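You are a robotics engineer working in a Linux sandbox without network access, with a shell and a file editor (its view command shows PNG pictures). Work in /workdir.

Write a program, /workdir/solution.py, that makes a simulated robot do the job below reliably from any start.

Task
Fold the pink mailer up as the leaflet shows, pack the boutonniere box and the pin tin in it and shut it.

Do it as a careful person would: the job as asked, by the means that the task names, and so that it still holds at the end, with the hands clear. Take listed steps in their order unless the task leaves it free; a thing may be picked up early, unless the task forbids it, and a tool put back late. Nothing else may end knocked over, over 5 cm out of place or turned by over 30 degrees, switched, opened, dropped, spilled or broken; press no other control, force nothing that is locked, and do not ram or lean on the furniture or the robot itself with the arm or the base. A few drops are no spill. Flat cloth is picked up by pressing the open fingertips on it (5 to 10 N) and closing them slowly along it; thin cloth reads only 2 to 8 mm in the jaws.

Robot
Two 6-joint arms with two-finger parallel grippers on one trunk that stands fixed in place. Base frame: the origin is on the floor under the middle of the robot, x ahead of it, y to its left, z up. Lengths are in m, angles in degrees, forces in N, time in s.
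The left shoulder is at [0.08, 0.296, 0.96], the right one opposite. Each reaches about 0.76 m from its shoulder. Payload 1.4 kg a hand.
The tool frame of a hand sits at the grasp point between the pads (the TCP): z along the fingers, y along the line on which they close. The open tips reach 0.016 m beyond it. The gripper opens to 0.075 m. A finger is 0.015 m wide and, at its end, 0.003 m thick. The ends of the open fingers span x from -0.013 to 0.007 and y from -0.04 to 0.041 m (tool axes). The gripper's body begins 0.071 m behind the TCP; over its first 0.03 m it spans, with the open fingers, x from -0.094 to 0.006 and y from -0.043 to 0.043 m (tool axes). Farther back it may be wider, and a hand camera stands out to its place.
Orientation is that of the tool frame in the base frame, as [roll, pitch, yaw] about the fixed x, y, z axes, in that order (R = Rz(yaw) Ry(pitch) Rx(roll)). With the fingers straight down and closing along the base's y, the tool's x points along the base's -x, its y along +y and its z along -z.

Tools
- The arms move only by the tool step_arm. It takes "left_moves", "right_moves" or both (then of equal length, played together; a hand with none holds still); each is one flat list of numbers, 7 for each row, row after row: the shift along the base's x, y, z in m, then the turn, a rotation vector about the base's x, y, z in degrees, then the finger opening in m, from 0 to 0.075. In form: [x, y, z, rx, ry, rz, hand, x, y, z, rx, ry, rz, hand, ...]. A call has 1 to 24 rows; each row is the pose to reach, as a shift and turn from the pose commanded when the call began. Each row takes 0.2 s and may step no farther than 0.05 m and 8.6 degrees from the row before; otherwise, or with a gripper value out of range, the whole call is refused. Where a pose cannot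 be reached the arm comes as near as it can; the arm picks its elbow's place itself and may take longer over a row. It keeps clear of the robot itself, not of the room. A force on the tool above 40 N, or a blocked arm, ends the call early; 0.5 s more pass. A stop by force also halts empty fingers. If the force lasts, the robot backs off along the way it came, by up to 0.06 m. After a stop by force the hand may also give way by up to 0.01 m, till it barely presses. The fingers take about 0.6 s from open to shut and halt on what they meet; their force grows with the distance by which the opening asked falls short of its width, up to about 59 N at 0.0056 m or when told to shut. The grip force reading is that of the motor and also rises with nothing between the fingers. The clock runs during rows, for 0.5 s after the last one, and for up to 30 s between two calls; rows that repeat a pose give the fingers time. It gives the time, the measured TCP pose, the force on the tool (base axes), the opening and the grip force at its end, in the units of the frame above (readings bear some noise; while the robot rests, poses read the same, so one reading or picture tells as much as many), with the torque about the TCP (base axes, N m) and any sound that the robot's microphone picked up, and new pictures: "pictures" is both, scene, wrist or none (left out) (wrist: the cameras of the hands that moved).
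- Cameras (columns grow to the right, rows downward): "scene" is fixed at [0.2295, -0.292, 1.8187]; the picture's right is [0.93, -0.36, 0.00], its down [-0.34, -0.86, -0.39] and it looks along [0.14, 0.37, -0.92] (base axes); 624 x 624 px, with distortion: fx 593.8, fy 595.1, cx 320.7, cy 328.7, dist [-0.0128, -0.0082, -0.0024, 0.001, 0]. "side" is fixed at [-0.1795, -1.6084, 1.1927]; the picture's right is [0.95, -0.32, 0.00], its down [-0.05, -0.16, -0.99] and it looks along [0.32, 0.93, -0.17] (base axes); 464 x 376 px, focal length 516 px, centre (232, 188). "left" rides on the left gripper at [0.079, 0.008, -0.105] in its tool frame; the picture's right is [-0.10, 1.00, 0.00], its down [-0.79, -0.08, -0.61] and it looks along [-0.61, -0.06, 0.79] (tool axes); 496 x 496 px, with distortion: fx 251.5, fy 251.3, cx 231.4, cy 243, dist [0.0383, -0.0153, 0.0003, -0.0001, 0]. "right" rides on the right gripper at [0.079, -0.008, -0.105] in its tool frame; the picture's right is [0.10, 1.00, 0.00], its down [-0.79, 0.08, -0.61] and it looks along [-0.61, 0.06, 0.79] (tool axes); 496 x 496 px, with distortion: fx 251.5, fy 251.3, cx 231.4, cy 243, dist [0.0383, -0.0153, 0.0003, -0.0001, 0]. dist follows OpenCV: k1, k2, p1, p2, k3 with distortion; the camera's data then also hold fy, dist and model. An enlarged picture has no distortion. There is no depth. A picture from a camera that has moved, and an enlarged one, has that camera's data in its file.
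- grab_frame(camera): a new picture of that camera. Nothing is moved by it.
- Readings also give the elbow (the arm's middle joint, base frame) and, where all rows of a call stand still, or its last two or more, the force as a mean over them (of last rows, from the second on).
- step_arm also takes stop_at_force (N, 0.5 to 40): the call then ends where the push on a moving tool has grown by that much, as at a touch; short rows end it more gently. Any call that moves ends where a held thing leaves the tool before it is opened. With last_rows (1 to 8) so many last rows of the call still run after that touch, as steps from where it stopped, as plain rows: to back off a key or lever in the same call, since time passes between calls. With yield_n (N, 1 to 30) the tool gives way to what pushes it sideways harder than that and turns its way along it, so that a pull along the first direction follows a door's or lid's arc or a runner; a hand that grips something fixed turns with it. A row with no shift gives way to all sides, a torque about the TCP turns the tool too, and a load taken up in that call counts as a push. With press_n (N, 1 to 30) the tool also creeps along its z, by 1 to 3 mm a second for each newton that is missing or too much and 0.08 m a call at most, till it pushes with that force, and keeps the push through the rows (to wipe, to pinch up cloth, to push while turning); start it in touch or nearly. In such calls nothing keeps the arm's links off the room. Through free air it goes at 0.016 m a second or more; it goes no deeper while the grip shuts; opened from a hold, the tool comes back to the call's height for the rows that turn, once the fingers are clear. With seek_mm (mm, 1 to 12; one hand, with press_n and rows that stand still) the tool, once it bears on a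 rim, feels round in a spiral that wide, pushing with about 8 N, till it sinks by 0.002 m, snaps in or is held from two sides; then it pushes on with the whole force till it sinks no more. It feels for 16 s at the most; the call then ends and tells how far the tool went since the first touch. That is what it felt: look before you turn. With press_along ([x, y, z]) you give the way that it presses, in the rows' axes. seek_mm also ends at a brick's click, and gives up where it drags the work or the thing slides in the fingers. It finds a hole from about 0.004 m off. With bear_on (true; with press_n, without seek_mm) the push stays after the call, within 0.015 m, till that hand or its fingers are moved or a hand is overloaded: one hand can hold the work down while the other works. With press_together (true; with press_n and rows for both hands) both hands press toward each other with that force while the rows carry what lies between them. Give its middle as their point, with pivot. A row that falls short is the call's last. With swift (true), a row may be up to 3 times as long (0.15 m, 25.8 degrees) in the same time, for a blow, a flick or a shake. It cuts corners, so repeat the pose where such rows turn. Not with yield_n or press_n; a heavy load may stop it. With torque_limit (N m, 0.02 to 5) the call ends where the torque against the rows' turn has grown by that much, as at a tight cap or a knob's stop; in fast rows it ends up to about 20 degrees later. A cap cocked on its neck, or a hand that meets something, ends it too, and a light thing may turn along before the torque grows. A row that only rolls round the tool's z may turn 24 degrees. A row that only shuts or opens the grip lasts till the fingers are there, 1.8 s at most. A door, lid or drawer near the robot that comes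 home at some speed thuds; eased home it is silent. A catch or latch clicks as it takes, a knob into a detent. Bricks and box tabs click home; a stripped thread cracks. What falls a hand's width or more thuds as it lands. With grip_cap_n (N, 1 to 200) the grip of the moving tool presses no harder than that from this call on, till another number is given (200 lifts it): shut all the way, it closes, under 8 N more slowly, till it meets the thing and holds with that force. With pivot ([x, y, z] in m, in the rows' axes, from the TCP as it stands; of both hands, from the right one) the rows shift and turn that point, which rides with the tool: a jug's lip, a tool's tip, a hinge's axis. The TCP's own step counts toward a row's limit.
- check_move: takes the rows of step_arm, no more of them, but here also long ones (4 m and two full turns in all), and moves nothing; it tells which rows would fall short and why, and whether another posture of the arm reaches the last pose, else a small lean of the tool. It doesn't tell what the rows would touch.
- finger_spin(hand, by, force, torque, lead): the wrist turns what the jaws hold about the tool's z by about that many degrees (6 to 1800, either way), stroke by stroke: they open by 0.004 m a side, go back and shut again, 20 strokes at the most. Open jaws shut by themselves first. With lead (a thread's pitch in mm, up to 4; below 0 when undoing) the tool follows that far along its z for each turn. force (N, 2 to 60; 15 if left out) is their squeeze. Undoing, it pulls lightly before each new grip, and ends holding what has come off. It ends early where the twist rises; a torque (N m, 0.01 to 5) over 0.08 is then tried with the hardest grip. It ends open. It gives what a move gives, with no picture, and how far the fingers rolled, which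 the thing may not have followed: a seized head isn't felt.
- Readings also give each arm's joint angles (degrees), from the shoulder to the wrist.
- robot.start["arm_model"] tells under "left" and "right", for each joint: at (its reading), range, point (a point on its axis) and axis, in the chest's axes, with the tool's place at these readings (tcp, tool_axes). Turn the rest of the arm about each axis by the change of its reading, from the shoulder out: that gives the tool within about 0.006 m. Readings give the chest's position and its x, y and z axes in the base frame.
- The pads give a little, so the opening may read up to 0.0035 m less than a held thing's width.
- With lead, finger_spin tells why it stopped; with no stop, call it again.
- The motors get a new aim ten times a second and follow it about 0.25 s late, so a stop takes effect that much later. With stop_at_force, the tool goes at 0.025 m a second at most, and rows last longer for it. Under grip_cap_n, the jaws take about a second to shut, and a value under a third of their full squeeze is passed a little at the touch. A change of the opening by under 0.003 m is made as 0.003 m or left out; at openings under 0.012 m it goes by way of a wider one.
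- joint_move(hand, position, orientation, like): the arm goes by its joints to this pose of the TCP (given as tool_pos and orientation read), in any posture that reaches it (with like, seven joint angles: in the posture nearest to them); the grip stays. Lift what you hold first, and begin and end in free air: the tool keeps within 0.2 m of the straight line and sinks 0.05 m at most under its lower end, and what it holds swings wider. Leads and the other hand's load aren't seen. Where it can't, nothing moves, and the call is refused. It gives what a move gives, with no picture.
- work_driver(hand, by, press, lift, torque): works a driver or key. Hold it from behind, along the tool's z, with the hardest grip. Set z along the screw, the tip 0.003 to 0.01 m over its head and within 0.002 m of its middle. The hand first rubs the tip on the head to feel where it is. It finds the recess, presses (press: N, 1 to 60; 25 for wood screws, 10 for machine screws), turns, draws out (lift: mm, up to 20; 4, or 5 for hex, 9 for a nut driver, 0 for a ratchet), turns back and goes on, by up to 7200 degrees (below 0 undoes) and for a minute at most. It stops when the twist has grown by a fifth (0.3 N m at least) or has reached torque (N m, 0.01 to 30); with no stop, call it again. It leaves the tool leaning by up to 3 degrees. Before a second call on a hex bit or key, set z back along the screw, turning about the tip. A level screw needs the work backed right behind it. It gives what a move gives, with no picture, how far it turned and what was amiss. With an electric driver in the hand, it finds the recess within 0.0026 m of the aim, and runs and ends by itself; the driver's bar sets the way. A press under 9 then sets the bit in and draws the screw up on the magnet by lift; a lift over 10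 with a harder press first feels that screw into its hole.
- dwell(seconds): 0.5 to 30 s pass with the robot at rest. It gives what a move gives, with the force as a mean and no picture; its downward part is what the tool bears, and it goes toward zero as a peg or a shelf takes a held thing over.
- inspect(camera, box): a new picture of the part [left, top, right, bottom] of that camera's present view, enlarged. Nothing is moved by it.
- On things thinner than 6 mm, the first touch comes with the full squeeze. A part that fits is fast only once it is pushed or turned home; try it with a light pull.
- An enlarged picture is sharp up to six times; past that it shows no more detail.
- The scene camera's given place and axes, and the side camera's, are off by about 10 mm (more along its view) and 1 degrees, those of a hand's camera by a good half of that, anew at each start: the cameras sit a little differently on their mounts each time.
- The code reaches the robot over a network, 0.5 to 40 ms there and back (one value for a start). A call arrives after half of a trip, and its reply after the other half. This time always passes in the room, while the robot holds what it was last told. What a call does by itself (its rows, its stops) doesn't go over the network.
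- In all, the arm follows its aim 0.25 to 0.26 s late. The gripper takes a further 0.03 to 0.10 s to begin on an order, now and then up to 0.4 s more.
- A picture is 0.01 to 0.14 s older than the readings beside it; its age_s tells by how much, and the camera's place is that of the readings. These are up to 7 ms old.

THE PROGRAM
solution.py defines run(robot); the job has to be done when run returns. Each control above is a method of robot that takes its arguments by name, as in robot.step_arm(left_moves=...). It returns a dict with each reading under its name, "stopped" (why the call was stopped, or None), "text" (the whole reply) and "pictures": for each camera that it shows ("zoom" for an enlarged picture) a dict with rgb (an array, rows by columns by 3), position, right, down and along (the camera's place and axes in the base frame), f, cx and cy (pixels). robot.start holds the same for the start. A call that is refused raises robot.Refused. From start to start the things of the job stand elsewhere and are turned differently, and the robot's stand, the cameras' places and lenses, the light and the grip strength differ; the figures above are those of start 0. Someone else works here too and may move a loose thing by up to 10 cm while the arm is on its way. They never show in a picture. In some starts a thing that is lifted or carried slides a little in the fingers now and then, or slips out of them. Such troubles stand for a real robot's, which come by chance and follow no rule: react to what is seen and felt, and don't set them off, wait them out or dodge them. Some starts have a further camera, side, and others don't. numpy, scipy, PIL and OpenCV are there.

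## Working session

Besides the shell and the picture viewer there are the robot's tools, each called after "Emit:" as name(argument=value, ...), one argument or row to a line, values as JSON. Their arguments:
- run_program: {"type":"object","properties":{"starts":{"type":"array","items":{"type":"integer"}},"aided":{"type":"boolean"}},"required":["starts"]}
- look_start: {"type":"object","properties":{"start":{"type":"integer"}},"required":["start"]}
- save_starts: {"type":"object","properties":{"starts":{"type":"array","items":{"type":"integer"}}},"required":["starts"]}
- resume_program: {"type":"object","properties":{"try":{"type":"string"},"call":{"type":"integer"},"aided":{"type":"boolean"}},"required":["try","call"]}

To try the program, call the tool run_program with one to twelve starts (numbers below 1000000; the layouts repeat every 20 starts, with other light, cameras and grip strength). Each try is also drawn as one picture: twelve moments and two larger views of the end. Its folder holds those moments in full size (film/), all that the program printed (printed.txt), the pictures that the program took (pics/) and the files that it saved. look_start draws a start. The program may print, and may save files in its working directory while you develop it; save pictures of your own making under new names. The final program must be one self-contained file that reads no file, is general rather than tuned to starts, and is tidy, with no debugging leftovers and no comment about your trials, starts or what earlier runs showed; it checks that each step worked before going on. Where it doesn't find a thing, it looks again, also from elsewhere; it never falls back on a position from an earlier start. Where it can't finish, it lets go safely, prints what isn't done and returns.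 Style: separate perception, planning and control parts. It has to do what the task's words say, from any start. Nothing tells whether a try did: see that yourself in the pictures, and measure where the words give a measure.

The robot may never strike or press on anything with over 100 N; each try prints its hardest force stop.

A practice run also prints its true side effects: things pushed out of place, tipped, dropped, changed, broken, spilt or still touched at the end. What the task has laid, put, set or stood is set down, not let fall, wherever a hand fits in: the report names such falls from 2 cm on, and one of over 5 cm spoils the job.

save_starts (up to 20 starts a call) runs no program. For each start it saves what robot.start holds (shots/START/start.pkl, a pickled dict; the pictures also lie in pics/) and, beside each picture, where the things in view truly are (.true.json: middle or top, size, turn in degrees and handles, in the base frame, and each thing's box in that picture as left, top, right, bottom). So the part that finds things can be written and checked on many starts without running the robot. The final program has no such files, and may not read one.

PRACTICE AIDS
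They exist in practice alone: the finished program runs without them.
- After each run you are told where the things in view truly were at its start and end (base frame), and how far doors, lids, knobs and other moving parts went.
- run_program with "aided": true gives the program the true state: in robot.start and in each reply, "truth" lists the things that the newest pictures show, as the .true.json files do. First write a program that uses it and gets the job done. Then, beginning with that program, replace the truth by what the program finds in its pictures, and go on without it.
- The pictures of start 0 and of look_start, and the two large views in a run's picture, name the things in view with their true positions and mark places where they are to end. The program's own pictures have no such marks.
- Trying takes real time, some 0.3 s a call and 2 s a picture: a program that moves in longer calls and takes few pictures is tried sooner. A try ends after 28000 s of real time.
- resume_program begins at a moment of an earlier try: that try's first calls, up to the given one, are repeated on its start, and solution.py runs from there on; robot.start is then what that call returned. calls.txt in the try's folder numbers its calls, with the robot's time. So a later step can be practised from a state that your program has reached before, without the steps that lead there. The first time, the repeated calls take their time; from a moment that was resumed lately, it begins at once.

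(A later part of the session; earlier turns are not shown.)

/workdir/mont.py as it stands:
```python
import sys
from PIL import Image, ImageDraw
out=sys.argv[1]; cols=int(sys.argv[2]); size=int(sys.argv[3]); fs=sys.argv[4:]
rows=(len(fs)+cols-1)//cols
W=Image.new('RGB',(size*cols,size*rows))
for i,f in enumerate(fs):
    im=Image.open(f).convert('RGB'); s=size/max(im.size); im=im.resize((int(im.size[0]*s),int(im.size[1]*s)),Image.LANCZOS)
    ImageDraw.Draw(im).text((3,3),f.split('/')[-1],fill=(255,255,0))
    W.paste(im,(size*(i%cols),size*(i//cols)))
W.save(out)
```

```bash
cd /workdir; sed -n 421,800p src/e_job.py
```

```text
        def act():
            start = self.angle("B") - 16
            self.approach(hand, path(start).plus(0, 135 * s, 0))
            arms.move(hand, [path(start)], step=15)
            lead = arms.follow(hand, path, np.linspace(start + 14, 148, 10), most=28)
            arms.wait(8)
            arms.ease_back(hand, path, range(140, 55, -10), lead)
            arms.move(hand, [path(60).plus(0, 135 * s, 0)], step=20)
            self.withdraw(hand)

        if self.angle("B") < 78:
            with self.holding(OTHER[hand], Aim(vec(0, -143 * s, CARD), jaws_across(OTHER[hand], 15, 25)), (0, 0, -24)):
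                self.bend("the back wall does not stay up", hand, act, "B", (85, 40, 100), 78, 70,
                          lBE=(-10, -30, 6), rBE=(-10, -30, 6))

    def front_wall(self):
        hand, arms, s = self.first, self.arms, SIDE[self.first]

        def act():
            start = self.angle("F")
            path = front_path(hand, start)
            self.approach(hand, path(start).plus(-18, 0, 25))
            arms.settle(hand, path(start).plus(-18, 0, 1))
            arms.move(hand, [path(start).plus(-2, 0, 0)], step=5)
            lead = arms.follow(hand, path, [*np.arange(start, 60, 6), *np.linspace(max(65, start), 150, 10)])
            arms.wait(20)
            arms.ease_back(hand, path, range(140, 60, -10), lead)
            arms.move(hand, [path(65).plus(-20, 0, 40)], step=10)
            self.withdraw(hand)

        if self.angle("F") < 74:
            with self.holding(OTHER[hand], Aim(vec(23, -38 * s, CARD), jaws_along(OTHER[hand], 30, 10)), (0, 0, -26), 60):
                self.bend("the front wall does not stay up", hand, act, "F", (81, 0, 100), 74, 66,
                          lFE=(-18, -36, 6), rFE=(-18, -36, 6))

    @contextmanager
    def front_gripped(self, hand):
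        """Hold the front wall by its faces, from above."""
        arms = self.arms
        aim = Aim(on_panel(self.belief.angles, "F", [-97, 30 * SIDE[hand], CARD / 2]), jaws_along(hand, 35), 30)
        self.approach(hand, aim.plus(0, 0, 50))
        arms.settle(hand, aim)
        if not 1 < arms.jaws(hand, 0, 45) < 7:
            raise Blocked("the front wall was missed")
        arms.resync(hand)
        yield aim._replace(jaws=0)
        arms.jaws(hand, 30)
        arms.move(hand, [arms.here(hand).plus(0, 0, 60)], step=15)
        self.withdraw(hand)

    def recentre(self):
        """Slide the mailer back by its front wall if it has wandered."""
        goal = self.planner.farthest(self.belief.pose, self.planner.home, self.belief.angles)
        for _ in range(2):
            if self.lies_at(goal, 18, 6):
                break
            hand, front = LEFT if self.belief.pose[1] > goal[1] + 40 else RIGHT, self.angle("F")
            with self.front_gripped(hand) as aim:
                way = glide(self.belief.pose, goal, 4)
                self.arms.play({hand: [self.arms.row_for(hand, aim.plus(0, 0, 2), pose) for pose in way]}, 10, 3)
                self.belief.expect_pose(goal, 8, 4)
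            self.look(*SIDE, **{} if "F" in self.eyes.fixed else {"F": (front + 3, front - 10, 100)})

    # ---- Ears and side walls

    def base_held(self, hand):
        return self.holding(hand, Aim(vec(-7, 42 * SIDE[hand], CARD), jaws_across(hand, 29, 10)), (0, 0, -22), 100)

    def ear(self, hand, wall):
        arms, s, ear = self.arms, SIDE[hand], hand[0] + wall + "E"

        def act():
            path, start = ear_path(hand, wall, self.belief.angles), self.angle(ear)
            entry = path(start).plus(14 if wall == "B" else -14, 0, 0)
            self.approach(hand, entry.plus(-10, 45 * s, 0) if wall == "B" else entry.plus(0, 0, 30))
            arms.move(hand, [entry], step=10)
            lead = arms.follow(hand, path, [start, *np.linspace(start + 10, 157, 13)])
            arms.wait(10)
            arms.ease_back(hand, path, range(147, 70, -10), lead)
            arms.move(hand, [path(72).back(20).plus(0, 0, 60)], step=12)
            self.withdraw(hand)

        now = self.angle(wall)
        self.bend("an ear does not stay in", hand, act, ear, (92, -30, 120), 72, 55, **{wall: (now - 3, now - 18, 96)})

    def first_ears(self):
        self.recentre()
        if min(self.angle(self.first[0] + ear) for ear in ("FE", "BE")) < 72:
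            with self.base_held(OTHER[self.first]):
                for wall in "FB":
                    self.ear(self.first, wall)

    def square_walls(self, hand):
        """Bring back and front wall upright, for a side wall closes only over square ears."""
        arms, s = self.arms, SIDE[hand]

        def pull_back():
            axes = jaws_along(hand, 38, 12)

            def at(wall, lid):
                return Aim(on_panel({"B": wall, "L": lid}, "K", [276, 50 * s, 0]), axes, 50, -near_finger(axes))

            wall, lid = self.angle("B"), self.angle("L")
            arms.move(hand, [at(90, 0)._replace(tip=vec(0, 200 * s, 280))])
            arms.over(hand, at(wall, lid).plus(16, 0, 0), 280)
            arms.move(hand, [at(min(wall + 3, 88), lid), at(88, lid + 2), at(91, lid + 10)], step=5)
            arms.wait(3)
            arms.move(hand, [at(86, lid)], step=3)
            arms.move(hand, [at(86, lid).plus(0, 0, 45)], step=10)
            arms.move(hand, [at(90, 0)._replace(tip=vec(-30, 200 * s, 260))])
            self.withdraw(hand)

        def push_front():
            def at(a):
                axes = jaws_along(hand, 28, 28)
                return Aim(on_panel({"F": a}, "F", [-108, 60 * s, 0]) + standoff(axes, outside({"F": a}, "F")), axes)

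            entry = at(self.angle("F")).plus(-12, 0, 0)
            self.approach(hand, entry)
            arms.move(hand, [at(90).plus(10, -4 * s, 4)], step=4)
            arms.wait(3)
            arms.move(hand, [entry], step=3)
            self.withdraw(hand)

        self.bend("the back wall leans out", hand, pull_back, "B", (90, 66, 102), 86, 80)
        self.bend("the front wall leans out", hand, push_front, "F", (91, 66, 104), 86, 80)

    def side_wall(self, hand):
        """Three passes: stand the outer wall up, crease its top, roll the inner wall into its slots."""
        arms, s = self.arms, SIDE[hand]
        outer, top, inner = (hand[0] + k for k in "OTI")

        def folds():
            return [self.angle(k) for k in (outer, top, inner)]

        def stand_up():
            path = wall_path(hand, 49, raise_stages(self.angle(inner)))
            self.approach(hand, path(0).plus(0, 18 * s, 22))
            arms.settle(hand, path(0).plus(0, 18 * s, 2))
            arms.move(hand, [path(0).plus(0, 0, 1)], step=5)
            lead = arms.follow(hand, path, np.arange(0.5, 4.1, 0.5))
            arms.wait(3)
            arms.ease_back(hand, path, (3.5, 3, 2.5, 2, 1.6), lead)
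            arms.move(hand, [path(1.6).plus(0, 25 * s, 0)] * 2)

        def crease():
            path = wall_path(hand, 20, crease_stages(*folds()))
            self.near(hand, path(0).plus(0, 20 * s, 0))
            arms.settle(hand, path(0))
            lead = arms.follow(hand, path, np.arange(1, 7.1, 0.5), most=24)
            arms.wait(5)
            arms.move(hand, [path(7).plus(*lead * k) for k in (0.8, 0.6)], step=5)
            arms.ease_back(hand, path, np.arange(7.5, 12.1, 0.5), lead * 0.6)
            arms.move(hand, [path(12).plus(0, 20 * s, 20)] * 2)

        def roll():
            path = wall_path(hand, 49, roll_stages(*folds()))
            self.near(hand, path(0).plus(0, 15 * s, 15))
            arms.settle(hand, path(0))
            arms.follow(hand, path, np.arange(1, 8.1, 0.5), most=12)
            astride = Aim(vec(-12, 84.8 * s, path(8).tip[2]), path(8).axes, 18)
            self.latch(hand, astride)
            arms.jaws(hand, 26)
            arms.settle(hand, astride.opened(26))
            arms.move(hand, [astride.opened(26).plus(0, 0, 70)], step=15)
            self.withdraw(hand)

        def check_roll():
            self.belief.expect(top, 80, 3)
            self.look(hand, **{outer: (90, 20, 94), inner: (99, -10, 110)})
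            if not latched():
                both = self.angle(top) + self.angle(inner)
                self.belief.expect(top, min(50, both / 2), 8)
                self.belief.expect(inner, both - min(50, both / 2), 8)
                self.look(hand)

        def latched():
            return self.angle(outer) > 83 and self.angle(top) + self.angle(inner) > 166

        def check_crease():
            self.belief.expect(top, 47, 5)
            self.look(hand, **{outer: (42, 10, 70), inner: (23, -30, 60)})

        self.belief.loosen(**{top: 2})
        self.bend("a side wall does not stand up", hand, stand_up, outer, (46, 0, 70), 30, 22,
                  **{inner: (self.angle(inner) + 7, 0, 50)})
        self.achieve("the top of a side wall is not creased", hand, crease, check_crease,
                     lambda: self.angle(top) + self.angle(inner) > 52)
        self.achieve("a side wall's tabs do not hold", hand, roll, check_roll, latched)
        square = {outer: 90, "F": 90, "B": 89.5, hand[0] + "FE": 90, hand[0] + "BE": 90}
        for hinge, angle in (square | {top: 80, inner: 99}).items():
            self.belief.expect(hinge, angle, 0.7)
            self.eyes.fixed.add(hinge)

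    def near(self, hand, aim):
        """Go to an aim beside the mailer: straight if the hand is there already, else from above."""
        if norm(self.arms.tip(hand) - aim.tip) > 110:
            self.approach(hand, aim)
        self.arms.move(hand, [aim], step=15)
        self.arms.resync(hand)

    def latch(self, hand, astride):
        """Pinch the two walls together, then draw the inner one down till its tabs click."""
        arms = self.arms
        arms.heard = ""
        for _ in range(4):
            arms.move(hand, [astride], step=6)
            arms.jaws(hand, 2, 35)
            arms.jaws(hand, 15)
            if "click" not in arms.heard:
                arms.jaws(hand, 2, 8)
            pinch = arms.here(hand)
            arms.resync(hand)
            for force in (6, 12, 18, 24, 30):
                done = "click" in arms.heard
                arms.move(hand, [pinch.pushing((0, 0, -force))], step=4)
                if done:
                    break
            arms.move(hand, [pinch], step=5)
            arms.jaws(hand, 18)
            if "click" in arms.heard:
                break

    def top_held(self, hand):
        """Pressing on a side wall's top also seats its tabs."""
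        s = SIDE[hand]
        return self.holding(hand, Aim(vec(-5, 85 * s, 68), jaws_across(hand, 5, 28)), (0, -6 * s, -29), 35)

    def first_side(self):
        hand = OTHER[self.first]
        self.recentre()
        if hand[0] + "O" not in self.eyes.fixed:
            with self.base_held(self.first):
                for wall in "FB":
                    self.ear(hand, wall)
                if self.angle(hand[0] + "O") < 20:
                    self.square_walls(hand)
                self.side_wall(hand)

    def second_side(self):
        hand, arms, wing = self.first, self.arms, self.first[0] + "W"

        def flatten_wing():
            path = unwing_path(hand, self.belief.angles)
            self.approach(hand, path(0).plus(-15, 0, 0).back(30))
            arms.move(hand, [path(0).plus(-15, 0, 0)])
            lead = arms.follow(hand, path, np.linspace(0, 1, 6), most=22)
            arms.wait(5)
            arms.ease_back(hand, path, (0.8, 0.6, 0.4, 0.2), lead)
            arms.move(hand, [path(0.2).back(60)], step=10)
            self.withdraw(hand)

        self.recentre()
        if hand[0] + "O" not in self.eyes.fixed:
            with self.base_held(OTHER[hand]):
                self.achieve("a wing stands in the side wall's way", hand, flatten_wing,
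                             lambda: self.look(hand, L=(0, -14, 10), **{wing: (-4, -24, 34)}),
                             lambda: self.angle(wing) < 4, lambda: self.angle(wing) < 10)
                self.side_wall(hand)
        with self.top_held(LEFT):
            arms.wait(1)

    # ---- The lid

    def wings(self):
        arms = self.arms
        self.recentre()
        for hand, s in SIDE.items():
            wing = hand[0] + "W"

            def act():
                path, start = wing_path(hand, self.belief.angles), self.angle(wing)
                self.approach(hand, path(start).plus(16, 45 * s, 20), 170)
                arms.move(hand, [path(start).plus(16, 0, 0)], step=12)
                arms.settle(hand, path(start).plus(4, 0, 0))
                lead = arms.follow(hand, path, np.linspace(start + 8, 157, 15), most=16)
                arms.wait(10)
                arms.ease_back(hand, path, range(147, 70, -10), lead)
                arms.move(hand, [path(72).plus(0, 50 * s, 20)], step=12)
                self.withdraw(hand)

            if self.angle(wing) < 87:
                with self.front_gripped(OTHER[hand]) as aim, \
                        self.pressing(OTHER[hand], aim, (0, 4.5 * s, -14)):
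                    self.bend("a wing does not stay in", hand, act, wing, (92, -14, 116), 87, 80, L=(0, -12, 12))

    def shut(self):
        hand, arms = LEFT, self.arms

        def crease_tuck():
            grip = tuck_grip(hand, self.angle("L"), self.angle("K")).opened(50)
            arms.move(hand, [grip.back(70).plus(0, 60, 0), grip.back(70)])
            arms.resync(hand)
            arms.move(hand, [grip.back(70)] * 2)
            self.glance(hand)
            lid, tuck = self.angle("L"), self.angle("K")
            arms.settle(hand, tuck_grip(hand, lid, tuck).opened(50))
            if 1 < arms.jaws(hand, 0, 30) < 7:
                arms.move(hand, [tuck_grip(hand, lid - 12 * u, tuck + (92 - tuck) * u) for u in np.linspace(0, 1, 14)[1:]])
                arms.wait(10)
                arms.move(hand, [tuck_grip(hand, lid - 12 * u, 55 + 37 * u) for u in np.linspace(1, 0, 7)[1:]])
                tuck = 55
            arms.jaws(hand, 40)
            arms.move(hand, [tuck_grip(hand, lid, tuck).opened(40).back(70)] * 2, step=15)
            arms.resync(hand)

        def swing():
            path = shut_path(hand, self.angle("L"), self.angle("K"))
            arms.move(hand, [path(0).plus(0, 0, 55)])
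            arms.resync(hand)
            arms.move(hand, [path(0).plus(0, 0, 20)], step=15)
            arms.settle(hand, path(0).plus(0, 0, 4))
            lead = arms.follow(hand, path, np.arange(0, 10.1, 0.5), most=14, gain=0.6)
            path = lid_home_path(hand, path(10).width)
            arms.follow(hand, path, (72, 74, 76, 78, 82, 86, 89, 90), most=8, gain=0.5, lead=lead / 2)
            arms.wait(2)
            arms.move(hand, [path(90).pushing((0, 0, 0)).plus(0, 0, up) for up in (4, 20, 100)], step=10)
            self.withdraw(hand)

        def press():
            def at(a):
                return Aim(on_panel({"B": 90.5, "L": a}, "L", [215, 0, -2]), jaws_across(hand, 15, 15))

            start = self.angle("L")
            self.approach(hand, at(start).plus(0, 0, 30))
            for a, force in zip(np.linspace(min(start + 5, 90), 90, 5), (2, 4, 6, 9, 12)):
                arms.move(hand, [at(a).pushing((0, 0, -force))], step=4)
            arms.wait(8)
            arms.move(hand, [at(90).plus(0, 0, 5)], step=5)
            self.withdraw(hand)

        def check_swing():
            self.belief.expect("K", 90, 8)
            self.look(hand, L=(88, 0, 94))
            if self.angle("L") < 70:
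                self.look(hand, K=(70, 30, 120))

        self.recentre()
        with self.top_held(OTHER[hand]):
            self.bend("the tuck is not creased", hand, crease_tuck, "K", (53, -6, 76), 44, 36, L=(0, -14, 14))
            self.achieve("the tuck is not inside the front wall", hand, swing, check_swing, lambda: self.angle("L") > 70)
            self.achieve("the lid is not quite shut", hand, press, check_swing, lambda: self.angle("L") > 87.5,
                         lambda: self.angle("L") > 84)
        arms.wait(5)
        self.look(*SIDE, L=(90, 40, 94))
        if self.angle("L") < 84:
            raise Blocked("the lid has sprung up")

    # ---- All of it

    def do(self, step):
        """Run a step; when an arm is blocked, back off, look, and take the step up again."""
        for _ in range(3):
            try:
                return step()
            except Blocked as why:
                reason = why
                self.back_off(*SIDE)
                if self.planner:
                    self.look(*SIDE, shift=8)
        raise Unfinished(reason)


def run(robot):
    job = Job(robot)
    steps = job.steps()
    for index, (_, step) in enumerate(steps):
        try:
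            job.do(step)
        except (Unfinished, robot.Refused) as why:
            job.back_off(*SIDE)
            print(f"Stopped: {why}. Not done:", "; ".join(name for name, _ in steps[index:]))
            return
    print("The mailer is folded, packed and shut.")
```

```bash
cd /workdir; sed -n 297,345p src/b_percept.py; cat lib.py | head -80; cat last.sh; cat dv.py
```

```text
        def shifts(ways):
            return np.vstack([ways, np.zeros((3, 3))])

        joints = turns(*chain.forward(q)[2:])
        G[:, self.ARM[view.hand]:self.ARM[view.hand] + 30] = np.hstack([
            shifts(tool_axes), turns(view.position, tool_axes.T), joints, joints * chain.weight(q),
            shifts(np.eye(3)), turns(chain.points[0], np.eye(3)), shifts(np.eye(3)), turns(tool, np.eye(3))])
        return G

    # ---- what the robot's own actions are expected to change

    def _reset(self, index, value, spread):
        self.P[index, :] = self.P[:, index] = 0
        self.x[index], self.P[index, index] = value, spread ** 2

    def expect(self, hinge, angle, spread):
        self._reset(3 + HINGES.index(hinge), angle, spread)

    def expect_pose(self, pose, shift, turn):
        for index, (value, spread) in enumerate(zip(pose, (shift, shift, turn))):
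            self._reset(index, value, spread)

    def loosen(self, shift=0.0, turn=0.0, **hinges):
        self.P[self.POSE, self.POSE] += np.diag([shift ** 2, shift ** 2, turn ** 2])
        for hinge, spread in hinges.items():
            index = 3 + HINGES.index(hinge)
            self.P[index, index] += spread ** 2

    def spread(self, hinge):
        index = 3 + HINGES.index(hinge)
        return np.sqrt(self.P[index, index])

    def _renew_local(self, view, loaded, keep):
        part = slice(self.ARM[view.hand] + 24, self.ARM[view.hand] + 30)
        self.x[part] *= keep
        self.P[part, :] *= keep
        self.P[:, part] *= keep
        self.P[part, part] += np.diag((self.LOCAL * (4 if loaded else 1)) ** 2) * (1 - keep ** 2)
        self.seen_at[view.hand] = view.arm[0]

    # ---- measurements

    def _model(self, view, x, panels=None):
        """The expected edges in a view and their Jacobian."""
        G, frames = self.place(view, x), self.frames(x)
        points, uv, normals, band, panel = self.outline.edges(frames, view, panels)
        pull = view.pull(points, normals)
        J = -np.hstack([pull, np.cross(points - view.position, pull)]) @ G
        J[:, :2] += pull[:, :2]
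import numpy as np, pickle, time, re
np.set_printoptions(suppress=True,linewidth=160)
from scipy.spatial.transform import Rotation as Rot
def rv(v): return Rot.from_rotvec(np.radians(v)).as_matrix()
def Rx(a): return rv([a,0,0])
def Ry(a): return rv([0,a,0])
def Rz(a): return rv([0,0,a])
def rpy(o): return Rot.from_euler('xyz',o,degrees=True).as_matrix()
def torpy(R): return Rot.from_matrix(R).as_euler('xyz',degrees=True)
def logR(R): return np.degrees(Rot.from_matrix(R).as_rotvec())
DOWN=np.diag([-1.,1,-1])
J=[0,1,3,4,5,6]
class Kin:
    def __init__(s,start,side):
        m=start['arm_model'][side]
        s.q0=np.array(m['at'])[J]; s.lim=np.array(m['range'])[J]
        s.P=np.array(m['point'])[J]+[0,0,0.96]; s.A=np.array(m['axis'])[J]; s.A/=np.linalg.norm(s.A,axis=1)[:,None]
        s.p0=np.array(m['tcp'])+[0,0,0.96]; s.R0=Rot.from_matrix(np.array(m['tool_axes']).T).as_matrix()
    def fk(s,q,full=False):
        R=np.eye(3); t=np.zeros(3); Ps=[];As=[];Ts=[]
        for i in range(6):
            Ps.append(R@s.P[i]+t); As.append(R@s.A[i])
            Ri=rv(s.A[i]*(q[i]-s.q0[i]))
            t=t+R@(s.P[i]-Ri@s.P[i]); R=R@Ri; Ts.append((R,t))
        if full: return R@s.p0+t,R@s.R0,np.array(Ps),np.array(As),Ts
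        return R@s.p0+t,R@s.R0
    def ik(s,p,R,q=None):
        q=np.array(s.q0 if q is None else q,float)
        for it in range(60):
            pp,RR,Ps,As,_=s.fk(q,True)
            e=np.r_[p-pp,0.2*np.radians(logR(R@RR.T))]
            if np.linalg.norm(e)<1e-4: break
            Jm=np.vstack([np.cross(As,pp-Ps).T,0.2*As.T])
            dq=np.degrees(np.linalg.solve(Jm.T@Jm+1e-5*np.eye(6),Jm.T@e))
            dq*=min(1,20/np.abs(dq).max())
            q=np.clip(q+dq,s.lim[:,0],s.lim[:,1])
        return q,np.linalg.norm(e)
class Bot:
    def __init__(s,robot,cmd=None):
        s.r=robot; s.last=robot.start; s.log=[]
        s.cmd=cmd or {h:[np.array(s.last[h+'_tool_pos']),rpy(s.last[h+'_orientation']),min(0.075,s.last[h+'_width'])] for h in ('left','right')}
    def pose(s,h): return np.array(s.last[h+'_tool_pos']),rpy(s.last[h+'_orientation'])
    def dense(s,h,way,step,ang):
        p,R,w=s.cmd[h]; out=[]
        for (p1,R1,w1) in way:
            p1=p if p1 is None else np.array(p1,float); R1=R if R1 is None else R1; w1=w if w1 is None else w1
            d=logR(R1@R.T); n=max(1,int(np.ceil(max(np.linalg.norm(p1-p)/step,np.linalg.norm(d)/ang))))
            for k in range(1,n+1): out.append((p+(p1-p)*k/n,rv(d*k/n)@R,w+(w1-w)*k/n))
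            p,R,w=p1,R1,w1
        return out
    def go(s,left=None,right=None,step=0.04,ang=8,pictures=None,**kw):
        D={h:s.dense(h,w,step,ang) for h,w in (('left',left),('right',right)) if w}
        n=max(len(d) for d in D.values())
        for h in D: D[h]+= [D[h][-1]]*(n-len(D[h]))
        for i in range(0,n,24):
            a={}
            for h in D:
                p,R,w=s.cmd[h]
                a[h+'_moves']=[float(x) for (p1,R1,w1) in D[h][i:i+24] for x in (*(p1-p),*logR(R1@R.T),min(0.075,max(0,w1)))]
            if pictures and i+24>=n: a['pictures']=pictures
            r=s.r.step_arm(**a,**kw); s.last=r
            for h in D: s.cmd[h]=list(D[h][i:i+24][-1])
            odd=[l for l in r['text'].split('\n') if not re.match(r'(t:|left_|right_|chest|stops so far|left joints allow|right joints allow)',l)]
            if odd: print('NOTE',' / '.join(odd)[:160])
            if r['stopped'] or any('row ' in l for l in odd):
                for h in D: s.cmd[h][0],s.cmd[h][1]=s.pose(h)
                break
        return r
    def show(s,h,tag=''):
        p,R=s.pose(h); c=s.cmd[h]
        print(tag,h,'t',s.last['t'],'p',np.round(p,4),'err',np.round((p-c[0])*1000,1),'rot',np.round(logR(R@c[1].T),1),'F',s.last[h+'_wrist_force'],'w',s.last[h+'_width'],'g',s.last[h+'_grip_force'])
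def truth(r): return {t['name'].replace('pink mailer ',''):t for t in r.get('truth',[])}
import cv2
def camR(c): return np.array([c['right'],c['down'],c['along']],float)
def project(c,P):
    d=(np.atleast_2d(P)-np.array(c['position']))@camR(c).T
    x=d[:,0]/d[:,2]; y=d[:,1]/d[:,2]
    if 'dist' in c:
        k1,k2,p1,p2,k3=c['dist']; r=x*x+y*y; g=1+k1*r+k2*r*r+k3*r**3
        x,y=x*g+2*p1*x*y+p2*(r+2*x*x),y*g+p1*(r+2*y*y)+2*p2*x*y
#!/bin/bash
# usage: last.sh cols size [glob]  -> montage of newest run's pictures
d=$(ls -d /workdir/runs/* | tail -1); cd $d/pics; python3 /workdir/mont.py /workdir/v/a.png $1 $2 $(ls ${3:-*}.png | grep -v ^000)
"""dev helpers"""
import sys,pickle,time,glob,json; sys.path.insert(0,'/workdir/src'); sys.path.insert(0,'/workdir')
from b_percept import *
from PIL import Image
np.set_printoptions(suppress=True,linewidth=170,precision=2)
def overlay(b,v,S=1.5):
    uv,n,band,J,sc=b._model(v,b.x); im=cv2.resize(v.rgb.astype(np.uint8),None,fx=S,fy=S,interpolation=cv2.INTER_CUBIC)
    if len(uv):
        off,ok=find_steps(v,uv,n,band,2.5+.6*sc); good=ok&(np.abs(off)<2.5*np.hypot(.35,.3*sc)); rob=sample(v.robot,uv+n*(band[:,None]+4))>.5
        for p,g,r in zip(uv,good,rob): cv2.circle(im,tuple(int(round(a)) for a in (p+.5)*S-.5),1,(0,255,0) if g else (0,128,255) if r else (255,255,0),-1)
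    return im
def grid(ims,cols,size,f='/workdir/v/a.png'):
    ims=[cv2.resize(i,(size,size),interpolation=cv2.INTER_AREA) for i in ims]; ims+=[ims[0]*0]*(-len(ims)%cols)
    Image.fromarray(np.vstack([np.hstack(ims[i:i+cols]) for i in range(0,len(ims),cols)])).save(f)
```

```bash
cd /workdir; cat clear.py; sed -n 1,80p h2.py; ls runs/058_start0; cat shots/3/pics/*scene*.true.json | head -c 2500
```

```text
from h2 import *
def sdf(P,w):
    """P: points in tool axes, mm, origin tip centre"""
    x,y,d=P[:,0],np.abs(P[:,1]),-P[:,2]
    def box(*c):
        c=np.array(c); return np.where(c.max(0)>0,np.linalg.norm(np.maximum(c,0),axis=0),c.max(0))
    fl=np.interp(d,[0,40,58],[6,46,94]); th=np.interp(d,[0,28,70],[2,7,25])
    sl=np.where(d<40,.707,np.where(d<58,.35,1)); y1=y-w/2
    fin=box(x-6,(-x-fl)*sl,-y1,(y1-th)*.95,-d,d-82)
    return np.min([fin,box(x-6,-94-x,y-42,80-d,d-105),box(np.hypot(x+44,y)-32,105-d,d-260),box(-44-x,x-70,y-8,138-d,d-152),box(65-x,x-105,y-20,118-d,d-152)],0)
PTS={}
for k,v in PAN.items():
    poly=np.array(v[3]); E=[]
    for a,b in zip(poly,np.roll(poly,-1,0)): E+=list(np.linspace(a,b,int(np.linalg.norm(b-a)/1.5)+2))
    g=np.mgrid[poly[:,0].min():poly[:,0].max():3,poly[:,1].min():poly[:,1].max():3].reshape(2,-1).T
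    p=np.vstack([E,g[inpoly(poly,g)]]); PTS[k]=np.vstack([np.c_[p,np.full(len(p),z)] for z in (0,3)])
def gaps(A,tip,RR,w=0,f=0,lim=12):
    Fr=frames(A); c=np.array(tip,float)-RR@[0,f*w/2,0]; out={}
    for k,(Rk,t) in Fr.items():
        P=(PTS[k]@Rk.T+t-c)@RR; s=sdf(P,w); i=s.argmin()
        if s[i]<lim: out[k]=f'{s[i]:.0f}@d{-P[i,2]:.0f}'
    C=cloud(w)@RR.T+c
    if C[:,2].min()<lim: out['tab']=f'{C[:,2].min():.0f}'
    return out
def handgap(a,b):
    (t1,R1,w1),(t2,R2,w2)=a,b
    return min(sdf((cloud(w1)@R1.T+t1-np.array(t2))@R2,w2).min(),sdf((cloud(w2)@R2.T+t2-np.array(t1))@R1,w1).min())
def board(tip,RR,w,xc=413):
    c=cloud(w); C=c@RR.T+tip+[xc,0,730]; return (np.linalg.norm(np.maximum(np.c_[C[:,0]-150,np.abs(C[:,2]-848)-20],0),axis=1)-np.where(c[:,0]>20,10,35)).min()
ST=pickle.load(open('/workdir/shots/3/start.pkl','rb')); KK={h:Kin(ST,h) for h in (L,R)}
def ik(h,tip,RR):
    r=[ik1(h,tip,RR,x,y) for x,y in ((405,25*SG[h]),(445,-25*SG[h]))]
    return min(r,key=lambda t:-1 if 'F' in t else float(t[1:]))
def ik1(h,tip,RR,xc,yc):
    K=KK[h]; p=(np.array(tip)+[xc,yc,730])/1000-RR@[0,0,.016]; q,e=K.ik(p,RR)
    return f"m{np.minimum(q-K.lim[:,0],K.lim[:,1]-q).min():.0f}"+(f' FAIL{e*1000:.0f}' if e>1e-3 else '')
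def rep(tag,A,h,tip,RR,w=0,f=0,other=None):
    c=np.array(tip,float)-RR@[0,f*w/2,0]
    print(tag,np.round(tip).astype(int),ik(h,c,RR),f'bd{board(c,RR,w):.0f}',*( [f'hand{handgap((c,RR,w),other):.0f}'] if other else []),' '.join(f'{k}:{v}' for k,v in gaps(A,tip,RR,w,f).items()))
def rack(tip,RR,w,yc=0):
    C=cloud(w)@RR.T+tip+[415,yc,730]; return np.linalg.norm(np.maximum(np.c_[C[:,0]-420,352-C[:,1],C[:,2]-882],0),axis=1).min()
from exp import *
from model import *
L,R='left','right'
SG={L:1,R:-1}
def OB(h,back=0,out=0): return Rx(-out*SG[h])@Ry(-back)@DOWN          # camera toward robot, jaws along Y
def OS(h,out=0,back=0): return Ry(-back)@Rx(-out*SG[h])@Rz(-90*SG[h])@DOWN  # camera outboard, jaws along X
HOLD=[(None,None,None)]
class Y(X):
    def __init__(s,robot):
        s.A={}
        try: s.A=pickle.load(open('/workdir/angles.pkl','rb')) if robot.start['t']>0 else {}
        except Exception: pass
        super().__init__(robot)
    def track(s):
        T={short(k).replace('lid','L').replace('pink mailer','base'):v for k,v in truth(s.last).items()}
        for k,v in T.items():
            if 'now' in v and k in PAN: s.A[k]=v['now']
        ks=[k for k in T if k in PAN and all(c in T for c in chain(k))]
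        if len(ks)<2: return
        ref=lambda k:{'lW':(176.5,101),'rW':(176.5,-101),'lI':(0,192),'rI':(0,-192)}.get(k,(np.sign(centre(k)[0])*87.7,np.sign(centre(k)[1])*110) if k[-1]=='E' else centre(k)[:2])
        A=np.array([place(s.A,k,[*ref(k),1.5])[:2] for k in ks])/1000; B=np.array([T[k]['centre'][:2] for k in ks])
        a=A-A.mean(0); b=B-B.mean(0); th=np.arctan2((a[:,0]*b[:,1]-a[:,1]*b[:,0]).sum(),(a*b).sum()); s.RM=Rz(np.degrees(th))
        s.c=np.r_[B.mean(0)-s.RM[:2,:2]@A.mean(0),0.73]
    def look(s):
        r=s.r.grab_frame(camera='scene'); s.last={**s.last,'truth':r['truth']}; s.track()
    def st(s,tag,h=None,f=0):
        c,RM=s.c,s.RM; s.track()
        print(tag,*([s.tip(h,f).round(),s.F(h).round(),round(s.last[h+'_width']*1000,1),s.last[h+'_grip_force']] if h else []),' '.join(f'{k}={v:.0f}' for k,v in s.A.items() if abs(v)>1.6),'|',(s.c[:2]*1000).round(),round(np.degrees(np.arctan2(s.RM[1,0],s.RM[0,0])),1))
        s.c,s.RM=c,RM
    def P(s,h,tip,RR,w,f=0,F=None):
        pc,Rc,w=super().P(h,tip,RR,w,f)
        if F is None: return pc,Rc,w
        q,_=s.K[h].ik(pc,Rc,s.q(h)); p,R0,Ps,As,_=s.K[h].fk(q,True); pt=p+R0@[0,f*w/2,0.016]
        dq=np.degrees(np.cross(As,pt-Ps)@(s.RM@np.array(F,float))/[280,380,280,19,15,10]); p2,R2=s.K[h].fk(q+dq)
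        return pc+p2-p,R2@R0.T@Rc,w
    def sync(s,h): s.cmd[h][0],s.cmd[h][1]=s.pose(h)
    def touch(s,h,tip,RR,w,f=0):
        x,y,z=tip; s.sync(h); s.mv(h,[s.P(h,(x,y,z+4),RR,w,f)],step=0.008); f0=s.F(h)[2]
        for dz in np.arange(2,-10,-1.5):
            s.mv(h,[s.P(h,(x,y,z+dz),RR,w,f)])
            if s.F(h)[2]>f0+4.5: break
        return s.tip(h,f)[2]
    def hold(s,h,xy,RR,F=18,w=0):
        s.hover(h,(*xy,22),RR,w); z=s.touch(h,(*xy,3+6*abs(RR[2,0])),RR,w)
        s.mv(h,[s.P(h,(*xy,z-.5),RR,w,0,(0,0,-F*k)) for k in (.4,.7,1)]); s.st('hold',h); s.track(); s.held=(h,xy,RR,w)
    def unhold(s):
        h,xy,RR,w=s.held; s.track(); t=s.tip(h); s.mv(h,[s.P(h,t+[0,0,1],RR,w)],step=0.004); s.mv(h,[s.P(h,t+[0,0,20],RR,w),s.P(h,t+[0,0,130],RR,w)]); s.sync(h)
    def mv(s,h,way,**k): return s.go(**{h:way},**k)
    def hover(s,h,tip,RR,w,f=0,zs=140):
        p,R0,_=s.cmd[h]; t=s.P(h,tip,RR,w,f); top=max(0.73+zs/1000,0)
        way=[]
        if p[2]<top: way.append((np.r_[p[:2],top],R0,None))
        way.append((np.r_[t[0][:2],max(top,t[0][2])],t[1],w)); way.append(t); s.mv(h,way); s.sync(h); s.mv(h,[t])
    def press(s,h,tip,RR,w,f=0,F=13):
        x,y,z=tip; s.mv(h,[s.P(h,(x,y,z+6),RR,w,f)],step=0.01); f0=s.F(h)[2]
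        for dz in (1,-1,-3,-5,-7,-9,-11,-13):
            s.mv(h,[s.P(h,(x,y,z+dz),RR,w,f)],step=0.003)
            if s.F(h)[2]>F: break
        return z+dz
    def drag(s,h,goal,head):
        s.track(); RR=OS(h,10); s.hover(h,(0,0,25),RR,0.075); z=s.press(h,(0,0,3),RR,0.075,F=9)
        c0,R0=s.c.copy(),s.RM.copy(); d=logR(Rz(head)@R0.T); n=int(max(np.linalg.norm(np.r_[goal,.73]-c0)/0.015,abs(d[2])/4))+1; way=[]
        for k in range(1,n+1):
            s.c=c0+(np.r_[goal,.73]-c0)*k/n; s.RM=rv(d*k/n)@R0; way.append(s.P(h,(0,0,z),RR,0.075))
        s.mv(h,way+HOLD); s.mv(h,[s.P(h,(0,0,40),RR,0.075)],step=0.01); s.track(); s.st('drag')
    def prise(s,h,inner,u,R0,amax=30,cap=10,a0=-1.5,F=11):
        """inner: (x,y) of inner pad; u: outward unit dir"""
        u=np.array([*u,0.]); ax=np.cross(u,[0,0,1]); f=-np.sign(R0[:,1]@u); O=lambda a: rv(ax*a)@R0
        low=lambda a: 6*abs(O(a)[2,0])
        s.hover(h,(*inner,25),O(a0),.075,f); z=s.press(h,(*inner,3+low(0)),O(a0),.075,f,F)
        T=lambda a,w,wc: (*s.P(h,(*inner,z),O(a),w,f)[:2],wc)
        s.mv(h,[T(a0,.071,.055)]+HOLD*5,grip_cap_n=cap); w=s.last[h+'_width']; s.st('close',h,f)
        s.mv(h,[T(a,w-a*4e-5,.045) for a in np.arange(a0+3,amax+1,3.5)]); s.st('rot',h,f)
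        s.mv(h,[T(amax,.07,.075)]+HOLD,grip_cap_n=200); s.mv(h,[s.P(h,(*inner,z+50),O(amax*.6),.075,f)],step=0.015); s.st('rel')
    def save(s): pickle.dump(s.A,open('/workdir/angles.pkl','wb'))
def cloud(w):
    """gripper surface points, mm, tool axes, origin at the tip centre"""
    P=[]
    for d in np.r_[0:30:3,30:106:5]:
        fl=np.interp(d,[0,40,58],[6,46,94]); th=np.interp(d,[0,28,70],[2,7,25])
cal.pkl
calls.txt
film
film.png
pics
printed.txt
solution.py
{"time_s": 0.0, "things": [{"name": "pink mailer", "centre": [0.357, -0.023, 0.731], "size": [0.176, 0.113, 0.003], "yaw": -95.0, "tilt": 0, "foot_top_z": [0.73, 0.733], "box": [282, 340, 385, 429]}, {"name": "boutonniere box", "centre": [0.467, -0.245, 0.742], "size": [0.09, 0.046, 0.024], "yaw": 132.0, "tilt": 0, "foot_top_z": [0.73, 0.754], "box": [373, 259, 404, 306]}, {"name": "pink mailer inside", "top": [0.361, -0.023, 0.733], "size": [0.132, 0.086], "yaw": -95.0}, {"name": "pin tin", "centre": [0.489, 0.353, 0.739], "size": [0.048, 0.048, 0.018], "yaw": 49.0, "tilt": 0, "foot_top_z": [0.73, 0.748], "box": [124, 422, 151, 448]}, {"name": "pink mailer left wall top", "centre": [0.371, 0.134, 0.731], "moves": "turns", "axis": [1.0, -0.09, 0.0], "pivot": [0.371, 0.13, 0.731], "now": 0.0, "shut_open": [90.0, 0.0], "box": [251, 397, 279, 446]}, {"name": "pink mailer left inner wall", "centre": [0.374, 0.169, 0.731], "handles": [[0.376, 0.193, 0.731]], "moves": "turns", "axis": [1.0, -0.09, 0.0], "pivot": [0.371, 0.137, 0.731], "now": 0.0, "shut_open": [90.0, 0.0], "box": [228, 399, 276, 461]}, {"name": "pink mailer left outer wall", "centre": [0.368, 0.098, 0.731], "moves": "turns", "axis": [1.0, -0.09, 0.0], "pivot": [0.365, 0.065, 0.731], "now": -0.0, "shut_open": [90.0, 0.0], "box": [252, 380, 309, 447]},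 {"name": "pink mailer left front ear", "centre": [0.279, 0.095, 0.731], "handles": [[0.285, 0.114, 0.731]], "moves": "turns", "axis": [1.0, -0.09, 0.0], "pivot": [0.275, 0.07, 0.731], "now": -0.0, "shut_open": [90.0, 0.0], "box": [289, 430, 326, 463]}, {"name": "pink mailer left back ear", "centre": [0.454, 0.079, 0.731], "handles": [[0.452, 0.099, 0.731]], "moves": "turns", "axis": [1.0, -0.09, 0.0], "pivot": [0.454, 0.054, 0.731], "now": 0.0, "shut_open": [90.0, 0.0], "box": [260, 354, 283, 382]}, {"name": "short cream rose", "centre": [0.336, 0.383, 0.808], "size": [0.046, 0.046, 0.14], "yaw": -90.0, "tilt": 1, "foot_top_z": [0.737, 0.879], "box": [127, 498, 158, 527]}, {"name": "short cream rose", "centre": [0.246, 0.383, 0.808], "size": [0.046, 0.046, 0.14], "yaw": -90.0, "tilt": 1, "foot_top_z": [0.737, 0.879], "box": [154, 554, 166, 576]}, {"name": "pink mailer front wall", "centre": [0.269, -0.015, 0.731], "moves": "turns", "axis": [0.09, 1.0, 0.0], "pivot": [0.301, -0.018, 0.731], "now": 0.0, "shut_open": [90.0, 0.0], "box": [310, 387, 401, 458]}, {"name": "pink mailer left lid wing", "centre": [0.542, 0.062, 0.731], "handles": [[0.555, 0.08
```

```bash
cd /workdir; cat t.py; cat solution.py; ls runs | tail -25; cat runs/058_start0/calls.txt | head -8; sed -n 80,140p lib.py; cat model.py | head -40
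```

```text
from dv import *
ims=[]
for sn in (0,8,11,17):
    st,out=pickle.load(open(f'runs/058_start{sn}/cal.pkl','rb')); b=Belief({h:Chain(st,h) for h in SIDE})
    v=View('scene',out[0]['pictures']['scene'],out[0]); t=time.time(); b.x[:2]=400,0; pose,sc=b.search(v,np.arange(-180,180,5)); print(sn,pose,round(sc,2),round(time.time()-t,2))
    b.expect_pose(pose,12,3); t=time.time(); s=b.see(v); v=View('scene',out[1]['pictures']['zoom'],out[1]); s2=b.see(v); print(' scene',round(s,2),round(s2,2),b.pose,round(time.time()-t,2)); ims.append(overlay(b,v))
    V={h:[View(h,r['pictures'][h],r) for r in out[2:]] for h in SIDE}
    for h in SIDE: print(b.see_fingertips(V[h]),end=' ')
    t=time.time()
    for i in range(6):
        for h in SIDE:
            v=V[h][i]; p0=b.true_tool(h,*v.arm)[0]-np.r_[b.pose[:2],0]; s=b.see(v); p1=b.true_tool(h,*v.arm)[0]-np.r_[b.pose[:2],0]; print(f'{s:.2f}/{norm(p1-p0):.1f}',end=' ')
            if (i,h) in ((2,LEFT),(4,RIGHT)): ims.append(overlay(b,v))
    print('\n',round(time.time()-t,2),b.pose,b.x[b.SCENE]); print(b._parts(LEFT,b.x).round(1).ravel())
grid(ims,3,500)
import sys,os,time; sys.path.insert(0,'/workdir')
from h2 import *
def run(robot):
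    s=Bot(robot); T=[time.time()]; out=[]
    s.go(**{h:[(np.array([.17,.6*SG[h],.99]),Rz(60*SG[h])@DOWN,.075)] for h in SG}); T.append(time.time())
    r=robot.grab_frame(camera='scene'); T.append(time.time()); out.append({**s.last,**r})
    z=zoom_at(robot,'scene',r['pictures']['scene'],np.array([.42,.05,.73]),170); out.append({**s.last,**z}); T.append(time.time())
    s.go(**{h:[(np.array([.36,.2*SG[h],.97]),DOWN,.075)] for h in SG})
    for p,O in (((.36,.14,.86),lambda h:OB(h)),((.42,.12,.80),lambda h:OB(h,25,10)),((.40,.16,.82),lambda h:OB(h,5,45)),((.42,.12,.88),lambda h:OS(h,45)),((.36,.14,.80),lambda h:OS(h,25,25)),((.38,.16,.80),lambda h:OS(h,5))):
        r=s.go(**{h:[(np.array(p)*[1,SG[h],1]-O(h)@[0,0,.016],O(h),.075)]+HOLD for h in SG},pictures='wrist'); out.append(r)
    T.append(time.time()); pickle.dump((robot.start,out),open('cal.pkl','wb')); print(round(T[0]%10000),np.diff(T).round(1),s.last['t'])
037_start3
038_start3
039_start3
040_start3
041_start3
042_start3
043_start3
044_start3
045_start3
046_start3
047_start3
048_start3
049_start3
050_start3
051_start3
052_start3
053_start3
054_start3
055_start3
056_start3
057_start3
058_start0
058_start11
058_start17
058_start8
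1 2.6 s step_arm
2 2.6 s grab_frame
3 2.6 s inspect
4 5.5 s step_arm
5 6.9 s step_arm
6 8.4 s step_arm
7 10.3 s step_arm
8 13.5 s step_arm
        x,y=x*g+2*p1*x*y+p2*(r+2*x*x),y*g+p1*(r+2*y*y)+2*p2*x*y
    return np.c_[c['cx']+c['f']*x,c['cy']+c.get('fy',c['f'])*y]
def zoom_at(robot,cam,c,P,half):
    u,v=project(c,P)[0]; H,W=c['rgb'].shape[:2]; hv=half*H/W
    u=np.clip(u,half,W-half); v=np.clip(v,hv,H-hv)
    return robot.inspect(camera=cam,box=[int(u-half),int(v-hv),int(u+half),int(v+hv)])
def Mframe(T):
    m=T['pink mailer']; return np.array(m['centre'][:2]+[0.73]),Rz(m['yaw']+90)
import os,re
def startno(): return int(re.search(r'start(\d+)',os.getcwd()).group(1))
SH={'outer wall':'O','inner wall':'I','wall top':'T','front ear':'FE','back ear':'BE','lid wing':'W','front wall':'F','back wall':'B','tuck flap':'K','left ':'l','right ':'r'}
def short(k):
    for a,b in SH.items(): k=k.replace(a,b)
    return k
def state(r):
    T=truth(r); m=T.get('pink mailer',{})
    return ' '.join(f"{short(k)}={v['now']:.0f}" for k,v in sorted(T.items()) if 'now' in v and abs(v['now'])>0.4)+f" | {m.get('centre')} {m.get('yaw')} {m.get('tilt')}"
def tcp(tip,R): return tip-R@[0,0,0.016]
from lib import *
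T2=1.5
def mir(poly): return poly+[(x,-y) for x,y in poly[::-1]]
# name: (parent, hinge point (x,y), outward direction, polygon)
PAN={'base':(None,(0,0),(1,0),[(56.4,88.3),(-56.4,88.3),(-56.4,-88.3),(56.4,-88.3)]),
 'F':('base',(-56.4,0),(-1,0),mir([(-56.4,85),(-121,85)])),
 'B':('base',(56.4,0),(1,0),mir([(56.4,85),(121.9,85)])),
 'L':('B',(121.9,0),(1,0),mir([(121.9,77.3),(231.8,77.3)])),
 'K':('L',(231.8,0),(1,0),mir([(231.8,72.4),(270,72.4),(280,69.7),(287.3,62.4),(290,52.4)]))}
EAR=[(59.2,85),(119.2,85),(117.3,112),(103,137),(63.3,137),(59.2,133)]
for n,s in (('l',1),('r',-1)):
    f=lambda poly,a=1:[(a*x,s*y) for x,y in poly]
    PAN[n+'FE']=('F',(0,85*s),(0,s),f(EAR,-1)); PAN[n+'BE']=('B',(0,85*s),(0,s),f(EAR))
    PAN[n+'O']=('base',(0,88.3*s),(0,s),f([(57.7,88.3),(57.7,153.3),(-57.7,153.3),(-57.7,88.3)]))
    PAN[n+'T']=(n+'O',(0,153.3*s),(0,s),f([(53.6,153.3),(53.6,160.3),(-53.6,160.3),(-53.6,153.3)]))
    PAN[n+'I']=(n+'T',(0,160.3*s),(0,s),f([(53.6,160.3),(50.6,222.2),(-50.6,222.2),(-53.6,160.3)]))
    PAN[n+'W']=('L',(0,77.3*s),(0,s),f([(224.5,77.3),(204.5,132.8),(170.5,132.8),(146.5,115.8),(136.7,105.3),(129.6,94.7),(125.8,84.3),(124.5,77.3)]))
def frames(A):
    F={}
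    for k,(par,h,d,_) in PAN.items():
        if par is None: F[k]=(np.eye(3),np.zeros(3)); continue
        h=np.array([*h,T2]); R=rv(np.cross([*d,0],[0,0,1])*A.get(k,0)); Rp,tp=F[par]
        F[k]=(Rp@R,tp+Rp@(h-R@h))
    return F
def place(A,k,p):
    R,t=frames(A)[k]; return np.array(p,float)@R.T+t
def centre(k):
    P=np.array(PAN[k][3]); return np.r_[(P.min(0)+P.max(0))/2,T2]
def chain(k): return [] if k=='base' else chain(PAN[k][0])+[k]
```

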